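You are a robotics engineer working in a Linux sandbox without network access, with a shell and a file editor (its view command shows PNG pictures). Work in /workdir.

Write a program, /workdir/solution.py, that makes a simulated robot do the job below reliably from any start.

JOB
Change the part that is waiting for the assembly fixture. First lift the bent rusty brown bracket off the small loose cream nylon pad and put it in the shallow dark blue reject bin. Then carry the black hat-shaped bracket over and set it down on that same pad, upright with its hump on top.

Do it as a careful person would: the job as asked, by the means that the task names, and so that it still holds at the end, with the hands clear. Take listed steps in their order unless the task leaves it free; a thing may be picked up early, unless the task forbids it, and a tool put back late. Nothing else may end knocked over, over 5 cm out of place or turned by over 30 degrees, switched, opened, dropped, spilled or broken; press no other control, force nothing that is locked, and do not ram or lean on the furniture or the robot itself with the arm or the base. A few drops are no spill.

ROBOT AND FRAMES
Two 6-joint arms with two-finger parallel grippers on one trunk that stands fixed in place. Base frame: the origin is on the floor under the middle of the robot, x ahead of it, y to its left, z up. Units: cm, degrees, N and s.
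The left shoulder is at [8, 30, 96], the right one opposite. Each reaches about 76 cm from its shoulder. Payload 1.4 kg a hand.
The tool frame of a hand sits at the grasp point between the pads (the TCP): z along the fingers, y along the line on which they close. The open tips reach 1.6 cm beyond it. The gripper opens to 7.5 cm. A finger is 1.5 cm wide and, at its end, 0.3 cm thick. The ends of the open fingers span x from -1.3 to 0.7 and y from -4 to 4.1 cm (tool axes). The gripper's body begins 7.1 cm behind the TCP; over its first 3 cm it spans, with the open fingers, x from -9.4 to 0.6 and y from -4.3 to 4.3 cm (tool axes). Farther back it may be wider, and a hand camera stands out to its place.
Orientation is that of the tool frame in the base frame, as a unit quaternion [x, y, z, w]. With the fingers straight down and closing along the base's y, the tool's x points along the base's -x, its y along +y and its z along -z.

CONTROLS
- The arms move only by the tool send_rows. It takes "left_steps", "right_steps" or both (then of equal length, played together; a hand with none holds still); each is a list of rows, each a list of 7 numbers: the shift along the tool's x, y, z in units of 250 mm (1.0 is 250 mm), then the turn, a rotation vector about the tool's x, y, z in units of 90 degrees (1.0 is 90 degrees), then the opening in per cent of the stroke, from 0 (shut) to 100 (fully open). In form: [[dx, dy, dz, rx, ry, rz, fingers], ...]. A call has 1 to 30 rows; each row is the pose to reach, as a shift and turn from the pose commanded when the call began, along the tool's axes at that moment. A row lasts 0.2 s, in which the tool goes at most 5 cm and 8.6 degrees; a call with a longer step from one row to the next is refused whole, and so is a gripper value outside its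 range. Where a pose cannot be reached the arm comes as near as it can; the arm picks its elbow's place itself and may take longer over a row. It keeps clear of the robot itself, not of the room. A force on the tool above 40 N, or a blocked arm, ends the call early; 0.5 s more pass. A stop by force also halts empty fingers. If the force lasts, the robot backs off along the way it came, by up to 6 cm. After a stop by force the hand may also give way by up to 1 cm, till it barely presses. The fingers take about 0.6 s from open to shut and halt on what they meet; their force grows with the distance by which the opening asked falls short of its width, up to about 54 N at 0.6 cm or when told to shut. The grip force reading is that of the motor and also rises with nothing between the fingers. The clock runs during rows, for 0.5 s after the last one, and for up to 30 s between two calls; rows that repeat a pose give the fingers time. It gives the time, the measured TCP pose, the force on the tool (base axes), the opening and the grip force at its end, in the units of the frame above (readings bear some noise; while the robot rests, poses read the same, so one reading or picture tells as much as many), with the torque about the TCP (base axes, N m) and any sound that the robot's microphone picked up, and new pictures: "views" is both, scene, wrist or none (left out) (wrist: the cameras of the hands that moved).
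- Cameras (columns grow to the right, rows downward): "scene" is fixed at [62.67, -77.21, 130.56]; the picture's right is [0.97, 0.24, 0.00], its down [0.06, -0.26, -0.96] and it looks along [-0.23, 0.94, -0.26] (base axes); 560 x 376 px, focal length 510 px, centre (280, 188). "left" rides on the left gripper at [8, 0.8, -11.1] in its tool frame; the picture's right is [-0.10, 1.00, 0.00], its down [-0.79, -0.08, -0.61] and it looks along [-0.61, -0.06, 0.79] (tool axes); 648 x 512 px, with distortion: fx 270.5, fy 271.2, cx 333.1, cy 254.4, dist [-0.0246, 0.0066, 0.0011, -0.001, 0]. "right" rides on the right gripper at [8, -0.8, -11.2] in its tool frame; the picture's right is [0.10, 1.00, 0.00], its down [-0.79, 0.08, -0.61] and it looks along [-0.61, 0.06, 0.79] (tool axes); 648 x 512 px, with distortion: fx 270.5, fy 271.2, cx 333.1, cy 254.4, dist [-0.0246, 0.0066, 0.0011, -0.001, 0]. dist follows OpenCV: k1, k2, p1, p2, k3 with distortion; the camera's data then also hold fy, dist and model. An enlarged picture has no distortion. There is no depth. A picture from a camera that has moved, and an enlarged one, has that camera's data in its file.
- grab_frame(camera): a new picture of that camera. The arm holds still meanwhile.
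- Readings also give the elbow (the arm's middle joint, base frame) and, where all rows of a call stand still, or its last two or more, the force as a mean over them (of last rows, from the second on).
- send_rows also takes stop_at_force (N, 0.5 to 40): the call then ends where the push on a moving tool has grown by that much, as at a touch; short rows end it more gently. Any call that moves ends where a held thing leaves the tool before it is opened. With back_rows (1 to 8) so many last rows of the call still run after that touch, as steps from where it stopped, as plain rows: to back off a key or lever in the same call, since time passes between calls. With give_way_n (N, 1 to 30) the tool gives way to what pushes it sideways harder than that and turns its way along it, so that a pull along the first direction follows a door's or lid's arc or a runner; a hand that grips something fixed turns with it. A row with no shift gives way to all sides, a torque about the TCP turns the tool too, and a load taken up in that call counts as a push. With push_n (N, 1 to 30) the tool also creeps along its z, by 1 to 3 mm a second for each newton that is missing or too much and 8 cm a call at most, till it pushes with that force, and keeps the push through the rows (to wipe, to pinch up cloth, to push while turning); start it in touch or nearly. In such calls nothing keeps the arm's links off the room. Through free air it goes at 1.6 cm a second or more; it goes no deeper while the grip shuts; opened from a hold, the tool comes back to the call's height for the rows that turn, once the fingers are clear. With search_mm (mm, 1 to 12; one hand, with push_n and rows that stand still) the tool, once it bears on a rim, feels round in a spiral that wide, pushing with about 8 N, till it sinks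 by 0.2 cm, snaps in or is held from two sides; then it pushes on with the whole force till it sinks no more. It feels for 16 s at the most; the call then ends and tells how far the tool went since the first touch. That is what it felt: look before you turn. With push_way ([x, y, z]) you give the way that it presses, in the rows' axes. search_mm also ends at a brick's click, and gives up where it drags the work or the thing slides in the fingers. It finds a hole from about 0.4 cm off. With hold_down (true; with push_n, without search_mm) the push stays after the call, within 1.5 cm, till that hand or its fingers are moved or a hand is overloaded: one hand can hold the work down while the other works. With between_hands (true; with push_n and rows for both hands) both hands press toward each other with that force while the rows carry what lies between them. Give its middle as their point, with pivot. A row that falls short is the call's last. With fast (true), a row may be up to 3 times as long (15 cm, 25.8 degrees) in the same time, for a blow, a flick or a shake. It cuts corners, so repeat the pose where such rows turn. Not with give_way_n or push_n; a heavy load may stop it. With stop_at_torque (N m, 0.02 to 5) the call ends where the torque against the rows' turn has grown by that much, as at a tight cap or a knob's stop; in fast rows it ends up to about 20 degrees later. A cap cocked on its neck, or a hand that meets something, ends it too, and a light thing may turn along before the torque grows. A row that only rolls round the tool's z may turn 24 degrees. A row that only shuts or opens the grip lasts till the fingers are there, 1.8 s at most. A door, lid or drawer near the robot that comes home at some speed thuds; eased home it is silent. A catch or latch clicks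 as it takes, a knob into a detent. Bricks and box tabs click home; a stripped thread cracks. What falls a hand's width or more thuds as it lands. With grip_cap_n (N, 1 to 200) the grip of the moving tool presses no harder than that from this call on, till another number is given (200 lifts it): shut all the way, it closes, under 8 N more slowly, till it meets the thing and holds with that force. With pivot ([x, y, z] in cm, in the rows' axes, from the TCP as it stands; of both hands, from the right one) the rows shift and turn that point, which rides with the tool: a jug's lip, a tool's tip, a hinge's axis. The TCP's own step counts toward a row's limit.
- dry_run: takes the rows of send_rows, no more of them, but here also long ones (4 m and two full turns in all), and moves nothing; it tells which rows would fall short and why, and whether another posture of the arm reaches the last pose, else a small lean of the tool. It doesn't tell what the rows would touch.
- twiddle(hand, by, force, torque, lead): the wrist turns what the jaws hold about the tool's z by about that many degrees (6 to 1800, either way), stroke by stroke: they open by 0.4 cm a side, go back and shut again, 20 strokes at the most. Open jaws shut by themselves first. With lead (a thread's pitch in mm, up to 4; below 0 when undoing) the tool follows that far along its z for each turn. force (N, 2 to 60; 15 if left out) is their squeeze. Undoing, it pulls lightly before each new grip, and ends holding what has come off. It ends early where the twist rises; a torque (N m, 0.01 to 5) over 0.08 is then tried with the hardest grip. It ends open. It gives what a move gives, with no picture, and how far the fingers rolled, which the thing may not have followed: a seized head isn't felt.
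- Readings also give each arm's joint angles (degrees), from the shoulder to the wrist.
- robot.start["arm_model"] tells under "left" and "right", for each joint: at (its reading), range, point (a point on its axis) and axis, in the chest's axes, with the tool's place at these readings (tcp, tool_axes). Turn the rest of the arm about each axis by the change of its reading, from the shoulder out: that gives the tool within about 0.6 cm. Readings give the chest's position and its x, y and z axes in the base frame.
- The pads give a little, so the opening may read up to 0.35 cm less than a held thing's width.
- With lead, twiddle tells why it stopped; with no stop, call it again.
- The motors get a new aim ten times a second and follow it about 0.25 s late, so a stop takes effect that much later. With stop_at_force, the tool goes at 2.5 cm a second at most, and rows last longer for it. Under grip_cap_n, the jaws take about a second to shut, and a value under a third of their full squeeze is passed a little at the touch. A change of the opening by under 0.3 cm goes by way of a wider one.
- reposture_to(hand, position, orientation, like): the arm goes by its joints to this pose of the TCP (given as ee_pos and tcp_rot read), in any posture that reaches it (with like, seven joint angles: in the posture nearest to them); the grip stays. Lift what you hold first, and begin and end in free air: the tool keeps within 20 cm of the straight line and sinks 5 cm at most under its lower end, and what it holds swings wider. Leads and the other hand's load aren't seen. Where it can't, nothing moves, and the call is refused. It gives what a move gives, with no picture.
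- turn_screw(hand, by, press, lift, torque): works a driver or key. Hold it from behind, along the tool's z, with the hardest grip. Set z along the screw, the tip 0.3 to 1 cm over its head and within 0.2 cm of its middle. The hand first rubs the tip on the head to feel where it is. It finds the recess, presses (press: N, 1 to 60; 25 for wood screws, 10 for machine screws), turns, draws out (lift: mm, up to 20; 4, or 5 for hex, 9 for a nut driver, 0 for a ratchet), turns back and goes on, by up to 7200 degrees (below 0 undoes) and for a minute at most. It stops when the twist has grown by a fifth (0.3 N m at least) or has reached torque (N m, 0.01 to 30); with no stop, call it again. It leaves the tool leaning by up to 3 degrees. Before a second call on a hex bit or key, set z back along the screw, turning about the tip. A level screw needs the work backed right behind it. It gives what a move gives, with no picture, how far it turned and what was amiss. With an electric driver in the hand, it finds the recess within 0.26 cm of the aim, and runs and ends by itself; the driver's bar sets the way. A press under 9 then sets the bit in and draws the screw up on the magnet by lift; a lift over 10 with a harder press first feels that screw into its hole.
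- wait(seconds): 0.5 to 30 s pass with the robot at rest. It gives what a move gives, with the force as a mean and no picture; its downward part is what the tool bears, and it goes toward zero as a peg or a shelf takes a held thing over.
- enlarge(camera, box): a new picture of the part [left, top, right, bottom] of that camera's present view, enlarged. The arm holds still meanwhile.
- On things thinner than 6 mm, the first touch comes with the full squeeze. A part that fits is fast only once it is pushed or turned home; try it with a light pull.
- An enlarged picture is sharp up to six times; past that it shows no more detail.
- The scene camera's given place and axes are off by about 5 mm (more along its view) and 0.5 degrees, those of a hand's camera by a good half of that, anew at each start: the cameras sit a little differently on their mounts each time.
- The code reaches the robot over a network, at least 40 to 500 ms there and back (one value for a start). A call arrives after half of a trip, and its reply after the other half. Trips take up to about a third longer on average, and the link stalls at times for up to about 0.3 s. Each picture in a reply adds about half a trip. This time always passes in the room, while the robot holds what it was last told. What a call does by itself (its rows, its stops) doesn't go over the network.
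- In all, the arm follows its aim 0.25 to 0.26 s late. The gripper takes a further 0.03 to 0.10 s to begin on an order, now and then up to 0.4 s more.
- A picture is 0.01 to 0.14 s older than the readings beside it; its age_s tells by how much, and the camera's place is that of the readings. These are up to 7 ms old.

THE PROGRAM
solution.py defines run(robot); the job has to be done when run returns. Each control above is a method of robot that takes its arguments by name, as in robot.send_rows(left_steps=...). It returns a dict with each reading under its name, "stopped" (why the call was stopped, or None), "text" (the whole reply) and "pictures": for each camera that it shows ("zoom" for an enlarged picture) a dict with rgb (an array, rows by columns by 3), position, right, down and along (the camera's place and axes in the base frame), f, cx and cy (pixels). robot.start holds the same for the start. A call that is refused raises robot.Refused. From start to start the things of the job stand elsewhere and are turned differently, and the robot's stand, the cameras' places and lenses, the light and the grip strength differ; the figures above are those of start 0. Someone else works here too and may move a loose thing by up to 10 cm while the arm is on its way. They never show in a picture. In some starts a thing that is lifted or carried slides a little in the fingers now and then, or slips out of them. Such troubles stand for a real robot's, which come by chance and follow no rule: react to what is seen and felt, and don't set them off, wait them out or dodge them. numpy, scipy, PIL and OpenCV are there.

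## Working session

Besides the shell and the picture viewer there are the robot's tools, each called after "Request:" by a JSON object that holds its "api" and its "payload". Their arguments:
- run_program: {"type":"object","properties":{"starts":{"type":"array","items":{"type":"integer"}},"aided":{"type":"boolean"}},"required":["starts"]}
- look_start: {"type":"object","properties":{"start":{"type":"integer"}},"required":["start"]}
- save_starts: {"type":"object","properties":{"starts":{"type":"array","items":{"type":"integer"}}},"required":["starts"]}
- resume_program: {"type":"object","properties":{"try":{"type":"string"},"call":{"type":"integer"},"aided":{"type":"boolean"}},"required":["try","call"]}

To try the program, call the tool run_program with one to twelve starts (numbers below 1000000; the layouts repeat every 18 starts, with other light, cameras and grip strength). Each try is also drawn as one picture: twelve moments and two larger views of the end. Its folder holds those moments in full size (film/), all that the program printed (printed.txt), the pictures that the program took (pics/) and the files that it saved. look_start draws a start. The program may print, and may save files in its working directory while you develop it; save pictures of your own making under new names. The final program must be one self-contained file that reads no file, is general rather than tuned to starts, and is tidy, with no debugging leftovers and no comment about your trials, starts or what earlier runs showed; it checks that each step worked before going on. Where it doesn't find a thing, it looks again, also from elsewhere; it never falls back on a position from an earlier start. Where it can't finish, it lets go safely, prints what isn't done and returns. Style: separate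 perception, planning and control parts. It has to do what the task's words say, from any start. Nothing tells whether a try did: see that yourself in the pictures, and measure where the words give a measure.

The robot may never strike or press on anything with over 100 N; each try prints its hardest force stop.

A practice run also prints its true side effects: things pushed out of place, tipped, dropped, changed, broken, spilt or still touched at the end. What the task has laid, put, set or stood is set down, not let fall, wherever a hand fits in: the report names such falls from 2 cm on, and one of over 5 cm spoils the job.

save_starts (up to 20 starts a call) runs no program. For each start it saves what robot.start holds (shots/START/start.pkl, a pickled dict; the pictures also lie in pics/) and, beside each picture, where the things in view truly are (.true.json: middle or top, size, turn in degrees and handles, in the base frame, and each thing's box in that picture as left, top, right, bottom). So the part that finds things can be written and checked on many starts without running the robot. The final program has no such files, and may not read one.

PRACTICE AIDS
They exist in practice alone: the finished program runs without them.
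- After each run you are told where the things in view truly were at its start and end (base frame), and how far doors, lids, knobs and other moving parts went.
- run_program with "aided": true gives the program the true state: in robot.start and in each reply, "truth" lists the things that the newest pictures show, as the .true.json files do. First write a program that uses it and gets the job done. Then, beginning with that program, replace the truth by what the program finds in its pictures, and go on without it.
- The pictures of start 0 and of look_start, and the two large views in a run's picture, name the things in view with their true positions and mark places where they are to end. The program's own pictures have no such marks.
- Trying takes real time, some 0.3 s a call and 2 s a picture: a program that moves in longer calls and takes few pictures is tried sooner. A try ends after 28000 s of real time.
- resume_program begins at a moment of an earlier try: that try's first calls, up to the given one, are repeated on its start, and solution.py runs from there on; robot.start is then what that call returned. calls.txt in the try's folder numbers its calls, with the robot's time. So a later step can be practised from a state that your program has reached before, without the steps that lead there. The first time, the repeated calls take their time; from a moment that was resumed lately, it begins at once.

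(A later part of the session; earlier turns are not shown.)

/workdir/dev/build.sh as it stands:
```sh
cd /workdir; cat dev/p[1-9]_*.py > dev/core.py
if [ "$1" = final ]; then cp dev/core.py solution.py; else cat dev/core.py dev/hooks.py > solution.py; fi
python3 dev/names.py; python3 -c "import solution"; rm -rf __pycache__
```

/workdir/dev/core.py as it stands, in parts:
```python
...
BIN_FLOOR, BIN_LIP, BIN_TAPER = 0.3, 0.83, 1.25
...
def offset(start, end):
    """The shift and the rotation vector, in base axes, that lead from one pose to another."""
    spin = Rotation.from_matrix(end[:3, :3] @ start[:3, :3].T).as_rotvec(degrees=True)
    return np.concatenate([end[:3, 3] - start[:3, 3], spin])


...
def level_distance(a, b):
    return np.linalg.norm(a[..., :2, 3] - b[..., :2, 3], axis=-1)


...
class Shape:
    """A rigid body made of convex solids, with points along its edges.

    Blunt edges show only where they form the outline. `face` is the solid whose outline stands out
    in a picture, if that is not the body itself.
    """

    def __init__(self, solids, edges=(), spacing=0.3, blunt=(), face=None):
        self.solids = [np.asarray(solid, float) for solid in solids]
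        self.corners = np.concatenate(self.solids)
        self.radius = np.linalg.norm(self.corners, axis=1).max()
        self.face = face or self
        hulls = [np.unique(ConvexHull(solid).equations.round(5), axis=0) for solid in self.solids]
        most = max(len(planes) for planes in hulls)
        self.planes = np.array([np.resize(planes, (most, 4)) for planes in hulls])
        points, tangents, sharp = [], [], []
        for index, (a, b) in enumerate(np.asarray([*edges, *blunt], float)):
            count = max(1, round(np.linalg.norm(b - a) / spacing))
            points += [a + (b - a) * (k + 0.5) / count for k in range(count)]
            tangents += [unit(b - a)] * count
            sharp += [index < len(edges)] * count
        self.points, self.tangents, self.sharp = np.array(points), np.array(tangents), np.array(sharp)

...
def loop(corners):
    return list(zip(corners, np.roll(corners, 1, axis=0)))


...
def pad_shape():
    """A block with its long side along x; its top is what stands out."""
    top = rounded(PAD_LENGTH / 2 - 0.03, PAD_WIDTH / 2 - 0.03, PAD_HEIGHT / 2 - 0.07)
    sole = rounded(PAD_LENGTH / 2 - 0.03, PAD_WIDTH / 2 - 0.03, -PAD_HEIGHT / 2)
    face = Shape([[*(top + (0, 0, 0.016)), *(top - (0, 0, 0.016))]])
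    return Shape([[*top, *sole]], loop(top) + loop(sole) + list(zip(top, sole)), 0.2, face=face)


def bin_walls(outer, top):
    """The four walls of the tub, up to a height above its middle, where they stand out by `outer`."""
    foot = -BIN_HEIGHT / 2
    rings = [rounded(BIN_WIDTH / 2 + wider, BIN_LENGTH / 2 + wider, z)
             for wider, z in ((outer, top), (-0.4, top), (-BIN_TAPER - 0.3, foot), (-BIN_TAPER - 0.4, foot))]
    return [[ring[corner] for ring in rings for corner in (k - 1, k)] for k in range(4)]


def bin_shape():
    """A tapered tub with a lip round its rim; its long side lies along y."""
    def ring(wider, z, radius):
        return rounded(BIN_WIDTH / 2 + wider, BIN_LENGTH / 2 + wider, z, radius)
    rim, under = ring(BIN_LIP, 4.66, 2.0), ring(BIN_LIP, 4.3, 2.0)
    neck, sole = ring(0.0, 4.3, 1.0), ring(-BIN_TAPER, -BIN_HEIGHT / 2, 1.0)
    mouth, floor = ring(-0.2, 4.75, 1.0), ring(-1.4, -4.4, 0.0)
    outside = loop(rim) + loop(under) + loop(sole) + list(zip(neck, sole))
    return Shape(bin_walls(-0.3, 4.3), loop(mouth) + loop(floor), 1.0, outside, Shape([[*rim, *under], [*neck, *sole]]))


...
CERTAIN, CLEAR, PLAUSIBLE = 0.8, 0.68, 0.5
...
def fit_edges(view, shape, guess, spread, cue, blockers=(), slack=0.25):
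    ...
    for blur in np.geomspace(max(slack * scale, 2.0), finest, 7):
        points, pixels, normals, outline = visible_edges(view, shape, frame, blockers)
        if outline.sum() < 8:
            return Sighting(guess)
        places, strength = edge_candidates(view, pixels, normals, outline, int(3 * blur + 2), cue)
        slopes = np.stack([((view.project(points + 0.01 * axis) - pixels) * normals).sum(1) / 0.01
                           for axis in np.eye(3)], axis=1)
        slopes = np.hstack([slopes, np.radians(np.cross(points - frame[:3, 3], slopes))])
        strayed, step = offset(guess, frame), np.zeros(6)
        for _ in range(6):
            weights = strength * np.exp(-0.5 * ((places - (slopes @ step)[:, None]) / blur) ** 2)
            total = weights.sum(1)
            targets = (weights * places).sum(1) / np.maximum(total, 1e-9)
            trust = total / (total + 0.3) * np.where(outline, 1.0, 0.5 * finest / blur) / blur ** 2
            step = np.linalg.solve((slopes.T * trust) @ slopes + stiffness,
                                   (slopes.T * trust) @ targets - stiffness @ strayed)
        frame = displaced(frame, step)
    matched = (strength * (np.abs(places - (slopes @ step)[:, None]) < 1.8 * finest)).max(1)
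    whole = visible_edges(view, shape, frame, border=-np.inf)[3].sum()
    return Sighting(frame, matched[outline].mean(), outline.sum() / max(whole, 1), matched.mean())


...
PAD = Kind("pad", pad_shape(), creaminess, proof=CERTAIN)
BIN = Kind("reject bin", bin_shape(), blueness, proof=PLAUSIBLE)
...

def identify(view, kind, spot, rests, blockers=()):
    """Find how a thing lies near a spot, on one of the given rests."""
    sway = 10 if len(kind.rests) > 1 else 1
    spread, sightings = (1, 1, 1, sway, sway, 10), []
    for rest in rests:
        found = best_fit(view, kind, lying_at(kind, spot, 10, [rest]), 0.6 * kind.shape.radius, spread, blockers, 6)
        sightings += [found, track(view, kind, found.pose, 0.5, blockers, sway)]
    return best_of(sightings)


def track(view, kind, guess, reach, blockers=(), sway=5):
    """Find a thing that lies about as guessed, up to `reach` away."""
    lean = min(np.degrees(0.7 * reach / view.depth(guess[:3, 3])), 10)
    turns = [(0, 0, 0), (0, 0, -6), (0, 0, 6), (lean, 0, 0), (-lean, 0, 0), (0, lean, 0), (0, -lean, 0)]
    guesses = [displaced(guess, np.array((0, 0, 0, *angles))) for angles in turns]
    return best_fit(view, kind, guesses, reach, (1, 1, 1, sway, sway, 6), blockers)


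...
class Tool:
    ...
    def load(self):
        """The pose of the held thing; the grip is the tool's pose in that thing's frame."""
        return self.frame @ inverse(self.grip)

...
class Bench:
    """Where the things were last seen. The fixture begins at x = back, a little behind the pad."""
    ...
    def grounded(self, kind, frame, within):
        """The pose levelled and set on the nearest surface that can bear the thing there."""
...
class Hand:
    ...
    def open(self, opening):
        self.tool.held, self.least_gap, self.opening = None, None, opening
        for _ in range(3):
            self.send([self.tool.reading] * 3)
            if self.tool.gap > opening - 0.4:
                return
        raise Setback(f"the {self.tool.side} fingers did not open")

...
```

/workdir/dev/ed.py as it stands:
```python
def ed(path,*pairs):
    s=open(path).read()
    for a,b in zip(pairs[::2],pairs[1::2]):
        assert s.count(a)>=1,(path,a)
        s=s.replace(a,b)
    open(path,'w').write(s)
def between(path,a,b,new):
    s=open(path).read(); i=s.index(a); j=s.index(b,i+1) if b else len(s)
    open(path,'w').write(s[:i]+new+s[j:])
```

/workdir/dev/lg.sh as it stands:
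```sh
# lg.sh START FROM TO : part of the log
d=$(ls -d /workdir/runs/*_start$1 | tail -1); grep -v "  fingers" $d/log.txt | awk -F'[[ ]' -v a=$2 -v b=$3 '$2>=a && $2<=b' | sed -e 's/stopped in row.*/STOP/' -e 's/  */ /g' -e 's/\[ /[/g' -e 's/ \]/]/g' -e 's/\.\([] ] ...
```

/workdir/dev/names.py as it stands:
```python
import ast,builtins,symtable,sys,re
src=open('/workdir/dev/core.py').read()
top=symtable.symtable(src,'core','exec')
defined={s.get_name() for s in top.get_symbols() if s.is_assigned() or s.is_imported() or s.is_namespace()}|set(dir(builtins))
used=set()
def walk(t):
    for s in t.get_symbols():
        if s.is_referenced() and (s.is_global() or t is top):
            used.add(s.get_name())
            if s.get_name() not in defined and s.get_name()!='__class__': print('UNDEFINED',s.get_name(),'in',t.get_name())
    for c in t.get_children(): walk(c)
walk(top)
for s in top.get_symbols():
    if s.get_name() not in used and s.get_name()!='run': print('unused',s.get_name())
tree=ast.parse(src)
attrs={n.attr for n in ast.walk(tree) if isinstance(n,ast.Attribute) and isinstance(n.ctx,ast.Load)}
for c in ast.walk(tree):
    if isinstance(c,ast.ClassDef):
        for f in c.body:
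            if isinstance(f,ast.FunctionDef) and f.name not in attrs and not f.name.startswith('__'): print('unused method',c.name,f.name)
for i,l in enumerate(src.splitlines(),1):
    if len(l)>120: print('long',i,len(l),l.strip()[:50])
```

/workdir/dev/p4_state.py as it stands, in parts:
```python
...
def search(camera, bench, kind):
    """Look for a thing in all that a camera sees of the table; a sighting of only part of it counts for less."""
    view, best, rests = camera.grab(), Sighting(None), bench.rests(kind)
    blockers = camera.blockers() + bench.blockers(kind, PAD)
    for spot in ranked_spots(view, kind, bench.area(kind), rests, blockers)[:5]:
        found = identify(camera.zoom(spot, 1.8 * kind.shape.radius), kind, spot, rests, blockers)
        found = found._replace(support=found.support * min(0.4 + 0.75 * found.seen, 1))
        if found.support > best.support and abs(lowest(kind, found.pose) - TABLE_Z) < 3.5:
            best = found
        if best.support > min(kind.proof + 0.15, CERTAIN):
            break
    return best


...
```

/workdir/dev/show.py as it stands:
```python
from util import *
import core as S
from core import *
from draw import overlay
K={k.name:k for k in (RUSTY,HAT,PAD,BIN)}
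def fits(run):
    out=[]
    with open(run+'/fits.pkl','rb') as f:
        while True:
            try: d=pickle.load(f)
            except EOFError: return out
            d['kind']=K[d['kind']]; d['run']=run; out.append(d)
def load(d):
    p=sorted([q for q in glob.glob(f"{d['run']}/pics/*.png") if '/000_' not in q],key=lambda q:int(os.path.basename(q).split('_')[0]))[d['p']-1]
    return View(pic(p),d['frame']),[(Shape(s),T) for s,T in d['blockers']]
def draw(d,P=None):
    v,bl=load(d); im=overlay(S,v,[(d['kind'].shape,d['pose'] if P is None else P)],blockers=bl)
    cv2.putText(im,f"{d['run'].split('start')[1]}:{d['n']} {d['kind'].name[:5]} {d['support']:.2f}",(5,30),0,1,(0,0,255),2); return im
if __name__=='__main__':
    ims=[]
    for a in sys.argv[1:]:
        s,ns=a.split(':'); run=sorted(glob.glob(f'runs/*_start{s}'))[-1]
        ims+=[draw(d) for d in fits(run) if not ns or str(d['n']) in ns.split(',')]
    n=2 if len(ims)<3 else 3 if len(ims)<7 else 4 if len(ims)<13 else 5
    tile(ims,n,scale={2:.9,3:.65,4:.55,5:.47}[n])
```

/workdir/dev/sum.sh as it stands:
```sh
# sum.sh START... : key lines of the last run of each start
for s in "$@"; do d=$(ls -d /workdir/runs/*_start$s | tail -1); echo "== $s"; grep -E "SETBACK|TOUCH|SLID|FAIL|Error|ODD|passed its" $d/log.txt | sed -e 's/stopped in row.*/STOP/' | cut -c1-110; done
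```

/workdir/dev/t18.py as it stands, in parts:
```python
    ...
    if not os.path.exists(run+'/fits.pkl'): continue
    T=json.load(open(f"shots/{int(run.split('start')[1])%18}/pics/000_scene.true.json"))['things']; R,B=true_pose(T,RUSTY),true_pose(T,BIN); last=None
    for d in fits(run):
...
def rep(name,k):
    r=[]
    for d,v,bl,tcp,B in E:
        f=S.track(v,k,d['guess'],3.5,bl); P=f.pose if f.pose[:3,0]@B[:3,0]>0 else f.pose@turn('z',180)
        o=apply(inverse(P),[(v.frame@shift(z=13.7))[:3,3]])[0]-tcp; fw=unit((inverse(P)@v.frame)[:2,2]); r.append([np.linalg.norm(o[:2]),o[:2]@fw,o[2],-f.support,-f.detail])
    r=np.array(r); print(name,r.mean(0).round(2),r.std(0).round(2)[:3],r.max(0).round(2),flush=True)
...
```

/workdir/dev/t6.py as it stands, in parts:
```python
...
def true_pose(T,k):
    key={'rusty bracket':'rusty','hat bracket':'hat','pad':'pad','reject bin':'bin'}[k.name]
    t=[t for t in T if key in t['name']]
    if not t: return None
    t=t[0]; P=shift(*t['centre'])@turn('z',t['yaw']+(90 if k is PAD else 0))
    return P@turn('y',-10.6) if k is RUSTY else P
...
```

```bash
cd /workdir; cat dev/t6.py | head -50; cp dev/core.py /tmp/core_old.py; python3 - <<'EOF'
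import sys; sys.path.insert(0,'dev')
from ed import *
ed('dev/p1_geometry.py','''    in a picture, if that is not the body itself.
''','''    in a picture, if that is not the body itself. A plain shape has its edges far apart.
''','blunt=(), face=None):','blunt=(), face=None, plain=False):','self.face = face or self','self.face, self.plain = face or self, plain',
'(-BIN_TAPER - 0.3, foot), (-BIN_TAPER - 0.4, foot))]','(-BIN_TAPER - 0.1, foot), (-BIN_TAPER - 0.15, foot))]',
'(outer, top), (-0.4, top)','(outer, top), (-0.3, top)',
'ring(-0.2, 4.75, 1.0), ring(-1.4, -4.4, 0.0)','ring(-0.3, 4.65, 1.0), ring(-1.4, -4.6, 0.0)',
'''    return Shape(bin_walls(-0.3, 4.3), loop(mouth) + loop(floor), 1.0, outside, Shape([[*rim, *under], [*neck, *sole]]))
''','''    inside = loop(mouth) + loop(floor) + list(zip(floor, ring(-0.5, 4.0, 0.0)))
    return Shape(bin_walls(-0.25, 4.3), inside, 1.0, outside, Shape([[*rim, *under], [*neck, *sole]]), plain=True)
''')
ed('dev/p2_fit.py','''        strayed, step = offset(guess, frame), np.zeros(6)
''','''        strayed, step = offset(guess, frame), np.zeros(6)
        shares = np.where(outline, 1.0, 0.5 if shape.plain else 0.5 * finest / blur)
''','np.where(outline, 1.0, 0.5 * finest / blur) / blur ** 2','shares / blur ** 2')
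EOF
sh dev/build.sh
cat > dev/t19.py <<'EOF'
from t18 import *
sys.path.insert(0,'/tmp'); import core_old as O
rep('now',BIN)
R={'old':[],'new':[]}
for run in sorted(glob.glob('runs/01[5689]_*')):
    T=json.load(open(f"shots/{int(run.split('start')[1])%18}/pics/000_scene.true.json"))['things']; B=true_pose(T,BIN); first={}
    for d in fits(run):
        if d['kind'] is BIN and np.linalg.norm(d['frame'][:3,3]-d['pose'][:3,3])>50:
            v,bl=load(d)
            for n,M in (('old',O),('new',S)):
                if d['name']=='identify' and n not in first:
                    f=M.identify(v,M.BIN,d['guess'],(0,),bl)
                    if f.support>.5: first[n]=M.Bench().grounded(M.BIN,f.pose,5); R[n].append([0,level_distance(f.pose,B),f.support])
                elif d['name']=='track':
                    f=M.track(v,M.BIN,first[n],1.5,sway=1); R[n].append([1,level_distance(f.pose,first[n]),f.support])
for n,r in R.items():
    r=np.array(r)
    for k in (0,1): q=r[r[:,0]==k]; print(n,k,len(q),q[:,1:].mean(0).round(2),np.sort(q[:,1])[-6:].round(1),np.sort(q[:,2])[:6].round(2))
EOF
python3 dev/t19.py
```

```text
from util import *
from core import *
import core,time
from multiprocessing import Pool
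def true_pose(T,k):
    key={'rusty bracket':'rusty','hat bracket':'hat','pad':'pad','reject bin':'bin'}[k.name]
    t=[t for t in T if key in t['name']]
    if not t: return None
    t=t[0]; P=shift(*t['centre'])@turn('z',t['yaw']+(90 if k is PAD else 0))
    return P@turn('y',-10.6) if k is RUSTY else P
def one(s):
    v=View(pic(f'shots/{s}/pics/000_scene.png')); T=sum((json.load(open(f'shots/{s}/pics/000_{c}.true.json'))['things'] for c in ('scene','left','right')),[])
    P={k:true_pose(T,k) for k in (BIN,RUSTY,HAT)}
    if any(p is None for p in P.values()): return f'{s} missing {[k.name for k in P if P[k] is None]}'
    b=Bench(); out=[]
    for k in (BIN,RUSTY,HAT):
        core.SCORES.clear(); t0=time.time()
        sp=ranked_spots(v,k,b.area(k),(0,),b.blockers(PAD))
        d=[np.linalg.norm(v.project(x)-v.project(P[k][:3,3]))/v.scale(x)/k.shape.radius for x in sp]
        r=next((i for i,x in enumerate(d) if x<.6),None); sc=core.SCORES
        oth=max([c for c,x in zip(sc,d) if x>.6] or [0])
        out.append(f'{k.name[:3]} r{r} {0 if r is None else sc[r]:.2f}/{oth:.2f}' if r!=0 else '')
        b.poses[k]=P[k]
        if k is RUSTY: b.back=P[k][0,3]+3
    return f'{s} '+' '.join(out) if any(out) else ''
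if __name__=='__main__':
    t0=time.time()
    with Pool(2) as p:
        for l in p.imap(one,[int(a) for a in sys.argv[1:]] or [*range(18),*range(100,140)]):
            if l: print(' '.join(l.split()),end=' | ')
    print(time.time()-t0)
24
now [ 0.76  0.18 -0.34 -0.86 -0.69] [0.61 0.82 0.28] [ 2.31  1.89  0.31 -0.67 -0.62]
old 0 28 [1.2  0.84] [1.6 1.9 2.2 2.2 2.4 9.3] [0.54 0.73 0.76 0.79 0.79 0.8 ]
old 1 82 [0.98 0.76] [5.  5.  5.  5.  5.1 5.1] [0.46 0.51 0.53 0.54 0.54 0.55]
new 0 28 [1.15 0.83] [ 1.3  1.4  1.7  2.5  2.5 11.2] [0.58 0.7  0.72 0.74 0.75 0.76]
new 1 82 [1.01 0.76] [5. 5. 5. 5. 5. 5.] [0.48 0.49 0.5  0.53 0.55 0.56]
```

```bash
cd /workdir; python3 - <<'EOF'
import sys; sys.path.insert(0,'dev')
from ed import *
ed('dev/p4_state.py','min(kind.proof + 0.15, CERTAIN)','CERTAIN')
EOF
sh dev/build.sh
cat > dev/t20.py <<'EOF'
from show import *
np.set_printoptions(suppress=True,linewidth=200)
P2=PAD._replace(shape=pad_shape()); P2.shape.plain=True
for run in sorted(glob.glob('runs/01[689]_*')):
    for d in fits(run):
        if d['kind'] is PAD and d['name']=='track' and d['args'][0]>1:
            v,bl=load(d); F=[track(v,k,d['guess'],3.5,bl) for k in (PAD,P2)]; o=offset(F[0].pose,F[1].pose)
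            if np.linalg.norm(o[:3])>.15 or F[0].support<.85: print(run[5:],d['n'],*[f'{f.support:.2f}/{f.detail:.2f}' for f in F],o.round(1))
EOF
python3 dev/t20.py
```

```text
016_start201 85 0.95/0.68 0.95/0.69 [ 0.2  0.1 -0.1  0.5 -0.5 -0.3]
016_start206 264 0.79/0.63 0.79/0.64 [ 0.  -0.  -0.  -0.1 -0.1 -0.1]
018_start218 74 0.64/0.42 0.65/0.46 [-0.4 -0.3  0.3  0.   1.3  1.2]
018_start218 82 0.83/0.78 0.80/0.77 [ 0.   0.  -0.   0.1 -0.1 -0.1]
018_start224 70 0.65/0.37 0.57/0.43 [ 1.1  0.8 -0.8 -2.  -2.5 -2.3]
018_start229 88 0.92/0.75 0.86/0.76 [ 0.1  0.1 -0.1  0.4 -0.4 -0.8]
018_start233 98 0.81/0.69 0.81/0.69 [-0. -0.  0.  0. -0. -0.]
```

Request:
{"api": "run_program", "payload": {"starts": [216,217,220,222,223,226,227,228,230,231,232,236]}}

```text
start 216: the program ran to its end; ended at 145 s after 77 calls; force stops 0; side effects: none; picture: runs/019_start216/film.png
truly, at the start (base frame, cm): bent rusty bracket middle [58.0, 14.8, 91.9], turned -90.0 degrees; blue reject bin middle [48.7, 49.7, 95.0], turned -25.0 degrees; black hat bracket middle [54.2, -9.8, 91.1], turned 64.0 degrees; spare nylon rest pad middle [58.0, 14.6, 90.7], turned -90.0 degrees
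truly, at the end (base frame, cm): bent rusty bracket middle [50.3, 53.4, 91.5], turned -7.0 degrees; blue reject bin middle [48.7, 49.7, 95.0], turned -25.0 degrees; black hat bracket middle [58.5, 14.5, 92.5], turned 48.0 degrees; spare nylon rest pad middle [58.0, 14.5, 90.7], turned -90.0 degrees
truly, parts that move: fixture clamp switch turns from 0 (shut) to 90 (open) degrees: 0 at the start, 0 to 0 on the way, 0 at the end
Done: the rusty bracket is in the reject bin and the hat bracket stands on the pad.

start 217: the program ran to its end; ended at 163 s after 92 calls; force stops 0; side effects: none; picture: runs/019_start217/film.png
truly, at the start (base frame, cm): bent rusty bracket middle [58.0, 13.1, 91.9], turned -90.0 degrees; blue reject bin middle [48.9, 42.3, 95.0], turned -18.0 degrees; black hat bracket middle [58.1, 2.2, 91.1], turned -10.0 degrees; spare nylon rest pad middle [58.0, 12.9, 90.7], turned -90.0 degrees
truly, at the end (base frame, cm): bent rusty bracket middle [45.5, 38.7, 91.5], turned 89.0 degrees; blue reject bin middle [48.9, 42.3, 95.0], turned -18.0 degrees; black hat bracket middle [58.0, 12.9, 92.5], turned -27.0 degrees; spare nylon rest pad middle [58.0, 12.9, 90.7], turned -90.0 degrees
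Looking again: the rusty bracket has slipped.
Done: the rusty bracket is in the reject bin and the hat bracket stands on the pad.

start 220: the program ran to its end; ended at 153 s after 82 calls; force stops 0; side effects: none; picture: runs/019_start220/film.png
truly, at the start (base frame, cm): bent rusty bracket middle [58.0, -5.0, 91.9], turned -90.0 degrees; blue reject bin middle [49.2, 24.0, 95.0], turned 167.0 degrees; black hat bracket middle [51.0, -32.8, 91.1], turned -68.0 degrees; spare nylon rest pad middle [58.0, -5.2, 90.7], turned -90.0 degrees
truly, at the end (base frame, cm): bent rusty bracket middle [49.5, 21.0, 91.5], turned -174.0 degrees; blue reject bin middle [49.2, 24.0, 95.0], turned 167.0 degrees; black hat bracket middle [58.5, -4.4, 92.5], turned 37.0 degrees; spare nylon rest pad middle [57.9, -4.8, 90.7], turned -90.0 degrees
truly, parts that move: front left clamp arm turns from 0 (shut) to 115 (open) degrees: 115 at the start, 115 to 115 on the way, 115 at the end; fixture clamp switch turns from 0 (shut) to 90 (open) degrees: 0 at the start, 0 to 0 on the way, 0 at the end; main switch turns from 0 (shut) to 90 (open) degrees: 90 at the start, 90 to 90 on the way, 90 at the end
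Done: the rusty bracket is in the reject bin and the hat bracket stands on the pad.

start 222: the program ran to its end; ended at 395 s after 212 calls; force stops 0; side effects: bad bracket was dropped, not set down; bent rusty bracket was let fall 11 cm into its place; picture: runs/019_start222/film.png
truly, at the start (base frame, cm): bent rusty bracket middle [53.0, -6.1, 91.9], turned -90.0 degrees; blue reject bin middle [43.3, 26.5, 95.0], turned -13.0 degrees; black hat bracket middle [41.7, -25.2, 91.1], turned -55.0 degrees; spare nylon rest pad middle [53.0, -6.3, 90.7], turned -90.0 degrees; reset button middle [63.3, -64.0, 98.3], slid to -0.0 (shut 0.0, open 0.4)
truly, at the end (base frame, cm): bent rusty bracket middle [42.4, 22.3, 91.5], turned -85.0 degrees; blue reject bin middle [43.2, 26.5, 95.0], turned -13.0 degrees; black hat bracket middle [53.2, -8.3, 92.5], turned 28.0 degrees; spare nylon rest pad middle [53.1, -8.7, 90.7], turned -93.0 degrees
truly, parts that move: reset button slides from 0 (shut) to 4 (open) mm: -0 at the start, -0 to -0 on the way, -0 at the end; fixture clamp switch turns from 0 (shut) to 90 (open) degrees: 0 at the start, 0 to 0 on the way, 0 at the end; gun test button slides from 0 (shut) to 4 (open) mm: -0 at the start, -0 to -0 on the way, -0 at the end; main switch turns from 0 (shut) to 90 (open) degrees: 90 at the start, 90 to 90 on the way, 90 at the end; far clamp switch turns from 0 (shut) to 90 (open) degrees: 90 at the start, 90 to 90 on the way, 90 at the end; front right clamp arm turns from 0 (shut) to 115 (open) degrees: 115 at the start, 115 to 115 on the way, 115 at the end
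Looking again: the rusty bracket has slipped.
Looking again: the rusty bracket has slipped.
Looking again: the rusty bracket has slipped.
Looking again: the rusty bracket has slipped.
Looking again: the rusty bracket is not where it was.
Looking again: the rusty bracket has slipped.
Done: the rusty bracket is in the reject bin and the hat bracket stands on the pad.

start 223: the program ran to its end; ended at 283 s after 158 calls; force stops 0; side effects: none; picture: runs/019_start223/film.png
truly, at the start (base frame, cm): bent rusty bracket middle [58.0, -9.5, 91.9], turned -90.0 degrees; blue reject bin middle [51.8, 15.2, 95.0], turned -132.0 degrees; black hat bracket middle [50.6, -31.3, 91.1], turned -157.0 degrees; spare nylon rest pad middle [58.0, -9.7, 90.7], turned -90.0 degrees
truly, at the end (base frame, cm): bent rusty bracket middle [55.7, 12.4, 91.5], turned -114.0 degrees; blue reject bin middle [51.8, 15.2, 95.0], turned -131.0 degrees; black hat bracket middle [58.2, -9.7, 92.5], turned -141.0 degrees; spare nylon rest pad middle [57.9, -9.9, 90.7], turned -90.0 degrees
truly, parts that move: front left clamp arm turns from 0 (shut) to 115 (open) degrees: 115 at the start, 115 to 115 on the way, 115 at the end; main switch turns from 0 (shut) to 90 (open) degrees: 90 at the start, 90 to 90 on the way, 90 at the end; front right clamp arm turns from 0 (shut) to 115 (open) degrees: 115 at the start, 115 to 115 on the way, 115 at the end; fixture clamp switch turns from 0 (shut) to 90 (open) degrees: 0 at the start, 0 to 0 on the way, 0 at the end; gun test button slides from 0 (shut) to 4 (open) mm: -0 at the start, -0 to -0 on the way, -0 at the end; far clamp switch turns from 0 (shut) to 90 (open) degrees: 90 at the start, 90 to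 90 on the way, 90 at the end; reset button slides from 0 (shut) to 4 (open) mm: -0 at the start, -0 to -0 on the way, -0 at the end
Looking again: the hat bracket is not where it was.
Looking again: the hat bracket has slipped.
Done: the rusty bracket is in the reject bin and the hat bracket stands on the pad.

start 226: the program ran to its end; ended at 173 s after 98 calls; force stops 0; side effects: none; picture: runs/019_start226/film.png
truly, at the start (base frame, cm): bent rusty bracket middle [53.0, 9.4, 91.9], turned -90.0 degrees; blue reject bin middle [45.8, 34.4, 95.0], turned -7.0 degrees; black hat bracket middle [41.1, -3.8, 91.1], turned -79.0 degrees; spare nylon rest pad middle [53.0, 9.2, 90.7], turned -90.0 degrees; fixture clamp switch middle [63.3, -49.0, 98.8], turned to 0.0 degrees (shut 0.0, open 90.0)
truly, at the end (base frame, cm): bent rusty bracket middle [45.8, 41.8, 91.5], turned -7.0 degrees; blue reject bin middle [45.8, 34.4, 95.0], turned -7.0 degrees; black hat bracket middle [53.2, 9.4, 92.5], turned 30.0 degrees; spare nylon rest pad middle [53.0, 9.2, 90.7], turned -90.0 degrees; fixture clamp switch middle [63.3, -49.0, 98.8], turned to 0.0 degrees (shut 0.0, open 90.0)
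truly, parts that move: fixture clamp switch turns from 0 (shut) to 90 (open) degrees: 0 at the start, 0 to 0 on the way, 0 at the end; front left clamp arm turns from 0 (shut) to 115 (open) degrees: 115 at the start, 115 to 115 on the way, 115 at the end
Looking again: the bin has moved.
Done: the rusty bracket is in the reject bin and the hat bracket stands on the pad.

start 227: the program ran to its end; ended at 476 s after 224 calls; force stops 0; side effects: none; picture: runs/019_start227/film.png
truly, at the start (base frame, cm): bent rusty bracket middle [58.0, 0.3, 91.9], turned -90.0 degrees; blue reject bin middle [46.7, 33.6, 95.0], turned 3.0 degrees; black hat bracket middle [48.3, -14.0, 91.1], turned -62.0 degrees; spare nylon rest pad middle [58.0, 0.1, 90.7], turned -90.0 degrees
truly, at the end (base frame, cm): bent rusty bracket middle [48.7, 26.8, 91.5], turned 75.0 degrees; blue reject bin middle [48.3, 26.2, 95.0], turned 3.0 degrees; black hat bracket middle [58.9, -1.3, 92.5], turned 41.0 degrees; spare nylon rest pad middle [58.9, -1.7, 90.7], turned -73.0 degrees
truly, parts that move: front left clamp arm turns from 0 (shut) to 115 (open) degrees: 115 at the start, 115 to 115 on the way, 115 at the end
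Looking again: the rusty bracket has slipped.
Looking again: the rusty bracket has slipped.
Looking again: the rusty bracket has slipped.
Looking again: the rusty bracket has slipped.
Looking again: the rusty bracket has slipped.
Done: the rusty bracket is in the reject bin and the hat bracket stands on the pad.

start 228: the program ran to its end; ended at 120 s after 71 calls; force stops 0; side effects: none; picture: runs/019_start228/film.png
truly, at the start (base frame, cm): bent rusty bracket middle [53.0, -21.1, 91.9], turned -90.0 degrees; blue reject bin middle [46.7, 8.5, 95.0], turned 8.0 degrees; black hat bracket middle [42.3, -43.7, 91.1], turned -27.0 degrees; spare nylon rest pad middle [53.0, -21.3, 90.7], turned -90.0 degrees; fixture clamp switch middle [63.3, -49.0, 98.8], turned to 0.0 degrees (shut 0.0, open 90.0)
truly, at the end (base frame, cm): blue reject bin middle [46.7, 8.5, 95.0], turned 8.0 degrees; black hat bracket middle [53.0, -20.9, 92.5], turned -25.0 degrees; spare nylon rest pad middle [52.9, -21.4, 90.7], turned -90.0 degrees; fixture clamp switch middle [63.3, -49.0, 98.8], turned to 0.0 degrees (shut 0.0, open 90.0)
truly, parts that move: fixture clamp switch turns from 0 (shut) to 90 (open) degrees: 0 at the start, 0 to 0 on the way, 0 at the end; front right clamp arm turns from 0 (shut) to 115 (open) degrees: 115 at the start, 115 to 115 on the way, 115 at the end; gun test button slides from 0 (shut) to 4 (open) mm: -0 at the start, -0 to -0 on the way, -0 at the end; main switch turns from 0 (shut) to 90 (open) degrees: 90 at the start, 90 to 90 on the way, 90 at the end; far clamp switch turns from 0 (shut) to 90 (open) degrees: 90 at the start, 90 to 90 on the way, 90 at the end; emergency stop button slides from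 0 (shut) to 8 (open) mm: 0 at the start, 0 to 0 on the way, 0 at the end
Done: the rusty bracket is in the reject bin and the hat bracket stands on the pad.

start 230: the program ran to its end; ended at 121 s after 75 calls; force stops 0; side effects: none; picture: runs/019_start230/film.png
truly, at the start (base frame, cm): bent rusty bracket middle [53.0, 5.0, 91.9], turned -90.0 degrees; blue reject bin middle [46.8, 42.8, 95.0], turned -169.0 degrees; black hat bracket middle [42.7, -10.8, 91.1], turned 177.0 degrees; spare nylon rest pad middle [53.0, 4.8, 90.7], turned -90.0 degrees; gun test button middle [63.3, -59.0, 98.3], slid to -0.0 (shut 0.0, open 0.4)
truly, at the end (base frame, cm): bent rusty bracket middle [45.5, 50.2, 91.5], turned 11.0 degrees; blue reject bin middle [46.8, 42.8, 95.0], turned -169.0 degrees; black hat bracket middle [53.8, 4.6, 92.5], turned 147.0 degrees; spare nylon rest pad middle [52.9, 4.9, 90.7], turned -90.0 degrees; fixture clamp switch middle [63.3, -49.0, 98.8], turned to 0.0 degrees (shut 0.0, open 90.0)
truly, parts that move: gun test button slides from 0 (shut) to 4 (open) mm: -0 at the start, -0 to -0 on the way, -0 at the end; front left clamp arm turns from 0 (shut) to 115 (open) degrees: 115 at the start, 115 to 115 on the way, 115 at the end; fixture clamp switch turns from 0 (shut) to 90 (open) degrees: 0 at the start, 0 to 0 on the way, 0 at the end
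Done: the rusty bracket is in the reject bin and the hat bracket stands on the pad.

start 231: the program ran to its end; ended at 130 s after 81 calls; force stops 0; side effects: none; picture: runs/019_start231/film.png
truly, at the start (base frame, cm): bent rusty bracket middle [58.0, 1.6, 91.9], turned -90.0 degrees; blue reject bin middle [46.9, 26.8, 95.0], turned -171.0 degrees; black hat bracket middle [53.2, -24.9, 91.1], turned 83.0 degrees; spare nylon rest pad middle [58.0, 1.4, 90.7], turned -90.0 degrees
truly, at the end (base frame, cm): bent rusty bracket middle [48.4, 19.7, 91.5], turned -152.0 degrees; blue reject bin middle [46.9, 26.8, 95.0], turned -171.0 degrees; black hat bracket middle [58.6, 1.8, 92.5], turned 134.0 degrees; spare nylon rest pad middle [57.9, 1.5, 90.7], turned -90.0 degrees
truly, parts that move: fixture clamp switch turns from 0 (shut) to 90 (open) degrees: 0 at the start, 0 to 0 on the way, 0 at the end; main switch turns from 0 (shut) to 90 (open) degrees: 90 at the start, 90 to 90 on the way, 90 at the end
Done: the rusty bracket is in the reject bin and the hat bracket stands on the pad.

start 232: the program ran to its end; ended at 213 s after 97 calls; force stops 0; side effects: none; picture: runs/019_start232/film.png
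truly, at the start (base frame, cm): bent rusty bracket middle [53.0, -7.2, 91.9], turned -90.0 degrees; blue reject bin middle [43.4, 24.4, 95.0], turned 8.0 degrees; black hat bracket middle [36.3, -19.8, 91.1], turned -14.0 degrees; spare nylon rest pad middle [53.0, -7.4, 90.7], turned -90.0 degrees
truly, at the end (base frame, cm): bent rusty bracket middle [44.5, 20.4, 91.5], turned 170.0 degrees; blue reject bin middle [43.4, 24.4, 95.0], turned 8.0 degrees; black hat bracket middle [53.0, -7.4, 92.5], turned -34.0 degrees; spare nylon rest pad middle [53.0, -7.4, 90.7], turned -90.0 degrees; fixture clamp switch middle [63.3, -49.0, 98.8], turned to 0.0 degrees (shut 0.0, open 90.0)
truly, parts that move: front left clamp arm turns from 0 (shut) to 115 (open) degrees: 115 at the start, 115 to 115 on the way, 115 at the end; fixture clamp switch turns from 0 (shut) to 90 (open) degrees: 0 at the start, 0 to 0 on the way, 0 at the end; gun test button slides from 0 (shut) to 4 (open) mm: -0 at the start, -0 to -0 on the way, -0 at the end; far clamp switch turns from 0 (shut) to 90 (open) degrees: 90 at the start, 90 to 90 on the way, 90 at the end; reset button slides from 0 (shut) to 4 (open) mm: -0 at the start, -0 to -0 on the way, -0 at the end; emergency stop button slides from 0 (shut) to 8 (open) mm: 0 at the start, 0 to 0 on the way, 0 at the end; front right clamp arm turns from 0 (shut) to 115 (open) degrees: 115 at the start, 115 to 115 on the way, 115 at the end; main switch turns from 0 (shut) to 90 (open) degrees: 90 at the start, 90 to 90 on the way, 90 at the end
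Done: the rusty bracket is in the reject bin and the hat bracket stands on the pad.

start 236: the program ran to its end; ended at 218 s after 125 calls; force stops 0; side effects: bent rusty bracket was let fall 4 cm into its place; picture: runs/019_start236/film.png
truly, at the start (base frame, cm): bent rusty bracket middle [63.0, -13.3, 91.9], turned -90.0 degrees; blue reject bin middle [52.7, 15.2, 95.0], turned -11.0 degrees; black hat bracket middle [50.6, -19.0, 91.1], turned 58.0 degrees; spare nylon rest pad middle [63.0, -13.5, 90.7], turned -90.0 degrees
truly, at the end (base frame, cm): bent rusty bracket middle [54.5, 3.0, 92.6], turned 10.0 degrees; blue reject bin middle [52.7, 15.2, 95.0], turned -11.0 degrees; black hat bracket middle [62.7, -13.8, 92.5], turned 38.0 degrees; spare nylon rest pad middle [62.9, -13.9, 90.7], turned -88.0 degrees
truly, parts that move: front left clamp arm turns from 0 (shut) to 115 (open) degrees: 115 at the start, 115 to 115 on the way, 115 at the end
Looking again: the rusty bracket has slipped.
Looking again: the fingers did not get round the rusty bracket.
The rusty bracket fell into its place and could not be taken up to be set down.
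Done: the rusty bracket is in the reject bin and the hat bracket stands on the pad.
```

```bash
cd /workdir; sed -i 's/SETBACK|TOUCH|SLID|/SETBACK|TOUCH False|TOUCH True above -?(0\\.[6-9]|[1-9])|SLID|/; s/log.txt | sed/log.txt | grep -v "SLIDE .0. 0. 0.] .0. 0. 0.] s0.0" | sed -e "s,  *, ,g"/' dev/sum.sh; sh dev/sum.sh 216 217 220 222 223 226 227 228 230 231 232 236
```

```text
== 216
[26 47s] SLIDE [ 0.24 -0.02 0.43] [-1. -0. 0.] s0.91 gap 4.6 tip [-0.02 -0.28 0.24]
== 217
[28 50s] SETBACK the rusty bracket has slipped
[48 81s] SLIDE [0. 0. 0.] [0. 0. 0.] s0.11 gap 2.27 tip [ 3.3 -0.3 0.18]
[51 88s] SLIDE [0. 0. 0.] [0. 0. 0.] s0.14 gap 2.27 tip [ 3.3 -0.3 0.18]
[60 105s] TOUCH True above 0.76 leeway 2.5 load [45.1 38.5 92.6] y91 t168
[74 132s] SLIDE [ 0.25 -0.02 -0.21] [ 1. 0. -0.] s0.78 gap 4.35 tip [-0.02 0.03 -0.91]
== 220
== 222
[39 63s] SETBACK the rusty bracket has slipped
[61 102s] SETBACK the rusty bracket has slipped
[82 139s] SETBACK the rusty bracket has slipped
[103 188s] SETBACK the rusty bracket has slipped
[117 219s] SETBACK the rusty bracket is not where it was
[143 265s] SETBACK the rusty bracket has slipped
[195 367s] align r SLID drift [-0.3 0.1 -0.5] twist [ 2. 2. -2.]
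== 223
[66 123s] SLIDE [0.24 0.01 0.24] [-0. 0. -0.] s0.94 gap 4.54 tip [-0.01 -0.06 0.37]
[80 150s] SETBACK the hat bracket is not where it was
[120 217s] SETBACK the hat bracket has slipped
== 226
[40 69s] align l SLID drift [ 0.2 -0.4 -0.4] twist [0. 2. 0.]
[43 76s] SETBACK the bin has moved
== 227
[20 39s] SETBACK the rusty bracket has slipped
[52 116s] SETBACK the rusty bracket has slipped
[70 152s] SETBACK the rusty bracket has slipped
[91 194s] SETBACK the rusty bracket has slipped
[113 240s] SETBACK the rusty bracket has slipped
[210 447s] align r SLID drift [ 0. -0.5 -1.6] twist [-3. 5. -2.]
== 228
== 230
[45 78s] align l SLID drift [ 0.9 0.5 -1. ] twist [-1. 2. -1.]
[47 80s] align l SLID drift [ 0.9 0.5 -1. ] twist [-0. 2. -1.]
== 231
== 232
[49 106s] SLIDE [0.3 0. 0.32] [ 0. -0. -1.] s0.96 gap 4.66 tip [-0.03 -0.15 0.12]
[62 133s] TOUCH True above -0.70 leeway 2.5 load [44.5 20.1 91.2] y170 t12
== 236
[39 62s] SLIDE [ 0.7 -0. 0.72] [ 3. -1. 1.] s0.95 gap 4.41 tip [ 0.04 -0.03 0.59]
[44 74s] SETBACK the rusty bracket has slipped
[80 136s] SETBACK the fingers did not get round the rusty bracket
[94 169s] align r SLID drift [ 1.6 -0.5 0.4] twist [-2. -5. -3.]
[96 171s] align r SLID drift [ 1.6 -0.5 0. ] twist [-1. -1. -3.]
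[109 191s] SLIDE [ 0.36 0.01 -0.06] [ 0. 3. -0.] s0.79 gap 4.33 tip [ 0.16 -0.04 -0.53]
```

```bash
cd /workdir; sh dev/lg.sh 222 20 185 | grep -E "SETB|GRASP|GOAL|ident.*s0\.[6-9]|TOUCH|gap [0-4]\.[0-9]* F|SLIDE" | grep -v "gap 0.0 F" | sed -e 's/ err.*gap/ gap/' -e 's/ F \[.*\]//' | cut -c1-100 | uniq
```

```text
[25 34s] identify hat [41.8 -25 91.3] y121 t1 s0.84 v1.00 
[26 40s] GRASP rusty left [52.4 -5 93.1] h-4 r-8 l36 op6.2 c0.4 sp2.4 rm4.5
[29 48s] GRASP rusty left [52.4 -5 93.1] h-4 r-8 l36 op6.2 c0.4 sp2.0 rm4.5
[38 61s] mv l 5 [52.4 -4.9 93.1] h-4 r-8 l37 gap 4.84 
[39 63s] SETBACK the rusty has slipped
[41 66s] mv l 3 [52.3 -4.7 95.3] h-4 r-9 l38 gap 1.5 
[42 70s] mv l 14 [52.4 -4.8 104] h-5 r-13 l45 gap 1.5 
[48 76s] identify rusty [53.3 -5.5 91.8] y-93 t9 s0.89 v1.00 
[48 76s] GRASP rusty left [52.6 -5.2 93.1] h-3 r-8 l38 op6.2 c0.4 sp2.3 rm4.7
[51 86s] GRASP rusty left [52.5 -5.2 93.1] h-3 r-8 l42 op6.2 c0.4 sp2.7 rm4.0
[60 100s] mv l 5 [52.8 -5.1 93.1] h-4 r-10 l42 gap 4.84 
[61 102s] SETBACK the rusty has slipped
[63 105s] mv l 3 [52.8 -5 95.2] h-4 r-10 l42 gap 1.5 
[64 109s] mv l 15 [52.9 -5 104] h-5 r-14 l48 gap 1.5 
[70 114s] identify rusty [53.5 -5.8 92] y-94 t9 s0.84 v1.00 
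[70 114s] GRASP rusty left [52.8 -5.5 93.1] h-4 r-9 l43 op6.2 c0.4 sp2.7 rm2.9
[73 124s] GRASP rusty left [52.8 -5.5 93.1] h-4 r-9 l43 op6.2 c0.4 sp2.2 rm2.9
[81 137s] mv l 5 [53 -5.3 93.2] h-4 r-9 l44 gap 4.6 
[82 139s] SETBACK the rusty has slipped
[84 142s] mv l 3 [53.1 -5.3 94.8] h-4 r-9 l45 gap 1.5 
[85 146s] mv l 16 [53 -5.2 104] h-5 r-13 l51 gap 1.5 
[91 151s] identify rusty [54.2 -6.6 92.2] y-98 t10 s0.81 v1.01 
[92 167s] GRASP rusty right [53.6 -7.6 92.7] h-6 r10 l28 op7.5 c2.0 sp5.1 rm2.6
[95 174s] GRASP rusty right [53.6 -7.6 92.7] h-6 r10 l28 op7.5 c2.0 sp4.9 rm2.6
[103 188s] SETBACK the rusty has slipped
[105 191s] mv r 3 [54 -7.7 96.4] h-6 r10 l30 gap 1.5 
[106 194s] mv r 13 [54 -7.7 104] h-5 r12 l34 gap 1.5 
[112 199s] identify rusty [55.1 -5.5 92.3] y-97 t11 s0.78 v1.00 
[113 209s] GRASP rusty left [54.3 -5.2 93.3] h-7 r-10 l45 op6.2 c0.4 sp3.0 rm3.4
[117 219s] SETBACK the rusty is not where it was
[124 227s] identify rusty [61.5 1.1 91.9] y-97 t3 s0.91 v1.00 
[124 227s] GRASP rusty left [60.7 1.2 92.4] h-7 r0 l48 op6.2 c0.4 sp1.1 rm1.4
[128 240s] GRASP rusty left [60.8 1.2 92.4] h-7 r0 l44 op6.2 c0.4 sp1.1 rm1.8
[138 254s] mv l 5 [61.1 1.2 92.4] h-6 r-1 l46 gap 4.88 
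[139 256s] mv l 7 [60.9 1.3 95.7] h-6 r-1 l47 gap 4.84 
[140 256s] GOAL reject bin [43.6 31.4 93.3] h59 r0 l33 [43.7 31.5 91.9] y-31 t12 c1.7 sp5.4 rm3.2
[141 260s] mv l 10 [44.5 1.6 94.4] h-6 r0 l44 gap 4.84 
[141 260s] GOAL reject bin [43.6 31.4 93.3] h59 r0 l33 [43.7 31.5 91.9] y-31 t12 c1.7 sp5.4 rm3.2
[142 262s] mv l 8 [44.5 1.6 105.8] h-7 r0 l44 gap 4.84 
[143 265s] SETBACK the rusty has slipped
[145 269s] mv l 3 [43.9 24.4 105.8] h45 r-0 l35 gap 1.5 
[150 276s] identify rusty [47 20.4 91.5] y-45 t1 s0.97 v0.88 
[150 276s] GRASP rusty left [46.6 20.8 92.3] h-45 r-0 l32 op6.4 c0.0 sp8.9 rm0.7
[154 290s] GRASP rusty left [46.6 20.8 92.3] h-45 r-0 l32 op6.4 c0.0 sp8.8 rm0.7
[161 302s] mv l 5 [46.8 20.7 92.4] h-45 r0 l32 gap 4.33 
[162 304s] mv l 7 [46.8 20.7 95.8] h-45 r0 l33 gap 4.33 
[163 304s] GOAL reject bin [42.7 22.8 92.4] h-86 r0 l33 [42.7 22.5 91.5] y-85 t0 c1.1 sp4.0 rm3.5
[164 306s] mv l 7 [46.4 20.7 104.9] h-45 r-1 l31 gap 4.33 
[165 309s] mv l 12 [42.7 22.8 104.9] h-86 r1 l33 gap 4.33 
[166 309s] GOAL reject bin [41.7 22.9 92.5] h-86 r-0 l29 [41.7 22.7 91.5] y-85 t0 c0.2 sp3.6 rm3.5
[167 312s] mv l 5 [41.7 22.9 104.6] h-86 r5 l31 gap 4.33 
[168 315s] mv l 15 [41.7 22.9 99.5] h-86 r-0 l29 gap 4.33 
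[170 320s] mv l 16 [41.7 22.9 94.5] h-86 r0 l29 gap 4.33 
[172 321s] mv l 3 [41.8 22.9 93.4] h-86 r-0 l29 gap 4.33 
[173 323s] mv l 3 [41.7 23 92.9] h-86 r-0 l29 gap 4.33 
[174 324s] mv l 3 [41.7 22.9 92.2] h-86 r-0 l29 gap 4.33 
[175 325s] mv l 3 [41.7 22.9 91.9] h-86 r-0 l29 gap 4.33 
[176 326s] mv l 3 [41.6 23 92.7] h-86 r-0 l29 gap 4.33 
[176 326s] TOUCH True above -0.24 leeway 2.5 load [41.6 22.8 91.2] y-86 t0
[180 339s] GRASP hat right [41.5 -24.5 91.9] h-59 r0 l36 op6.4 c0.0 sp4.6 rm3.8
[183 346s] GRASP hat right [41.5 -24.5 91.9] h-59 r0 l36 op6.4 c0.0 sp4.5 rm3.8
```

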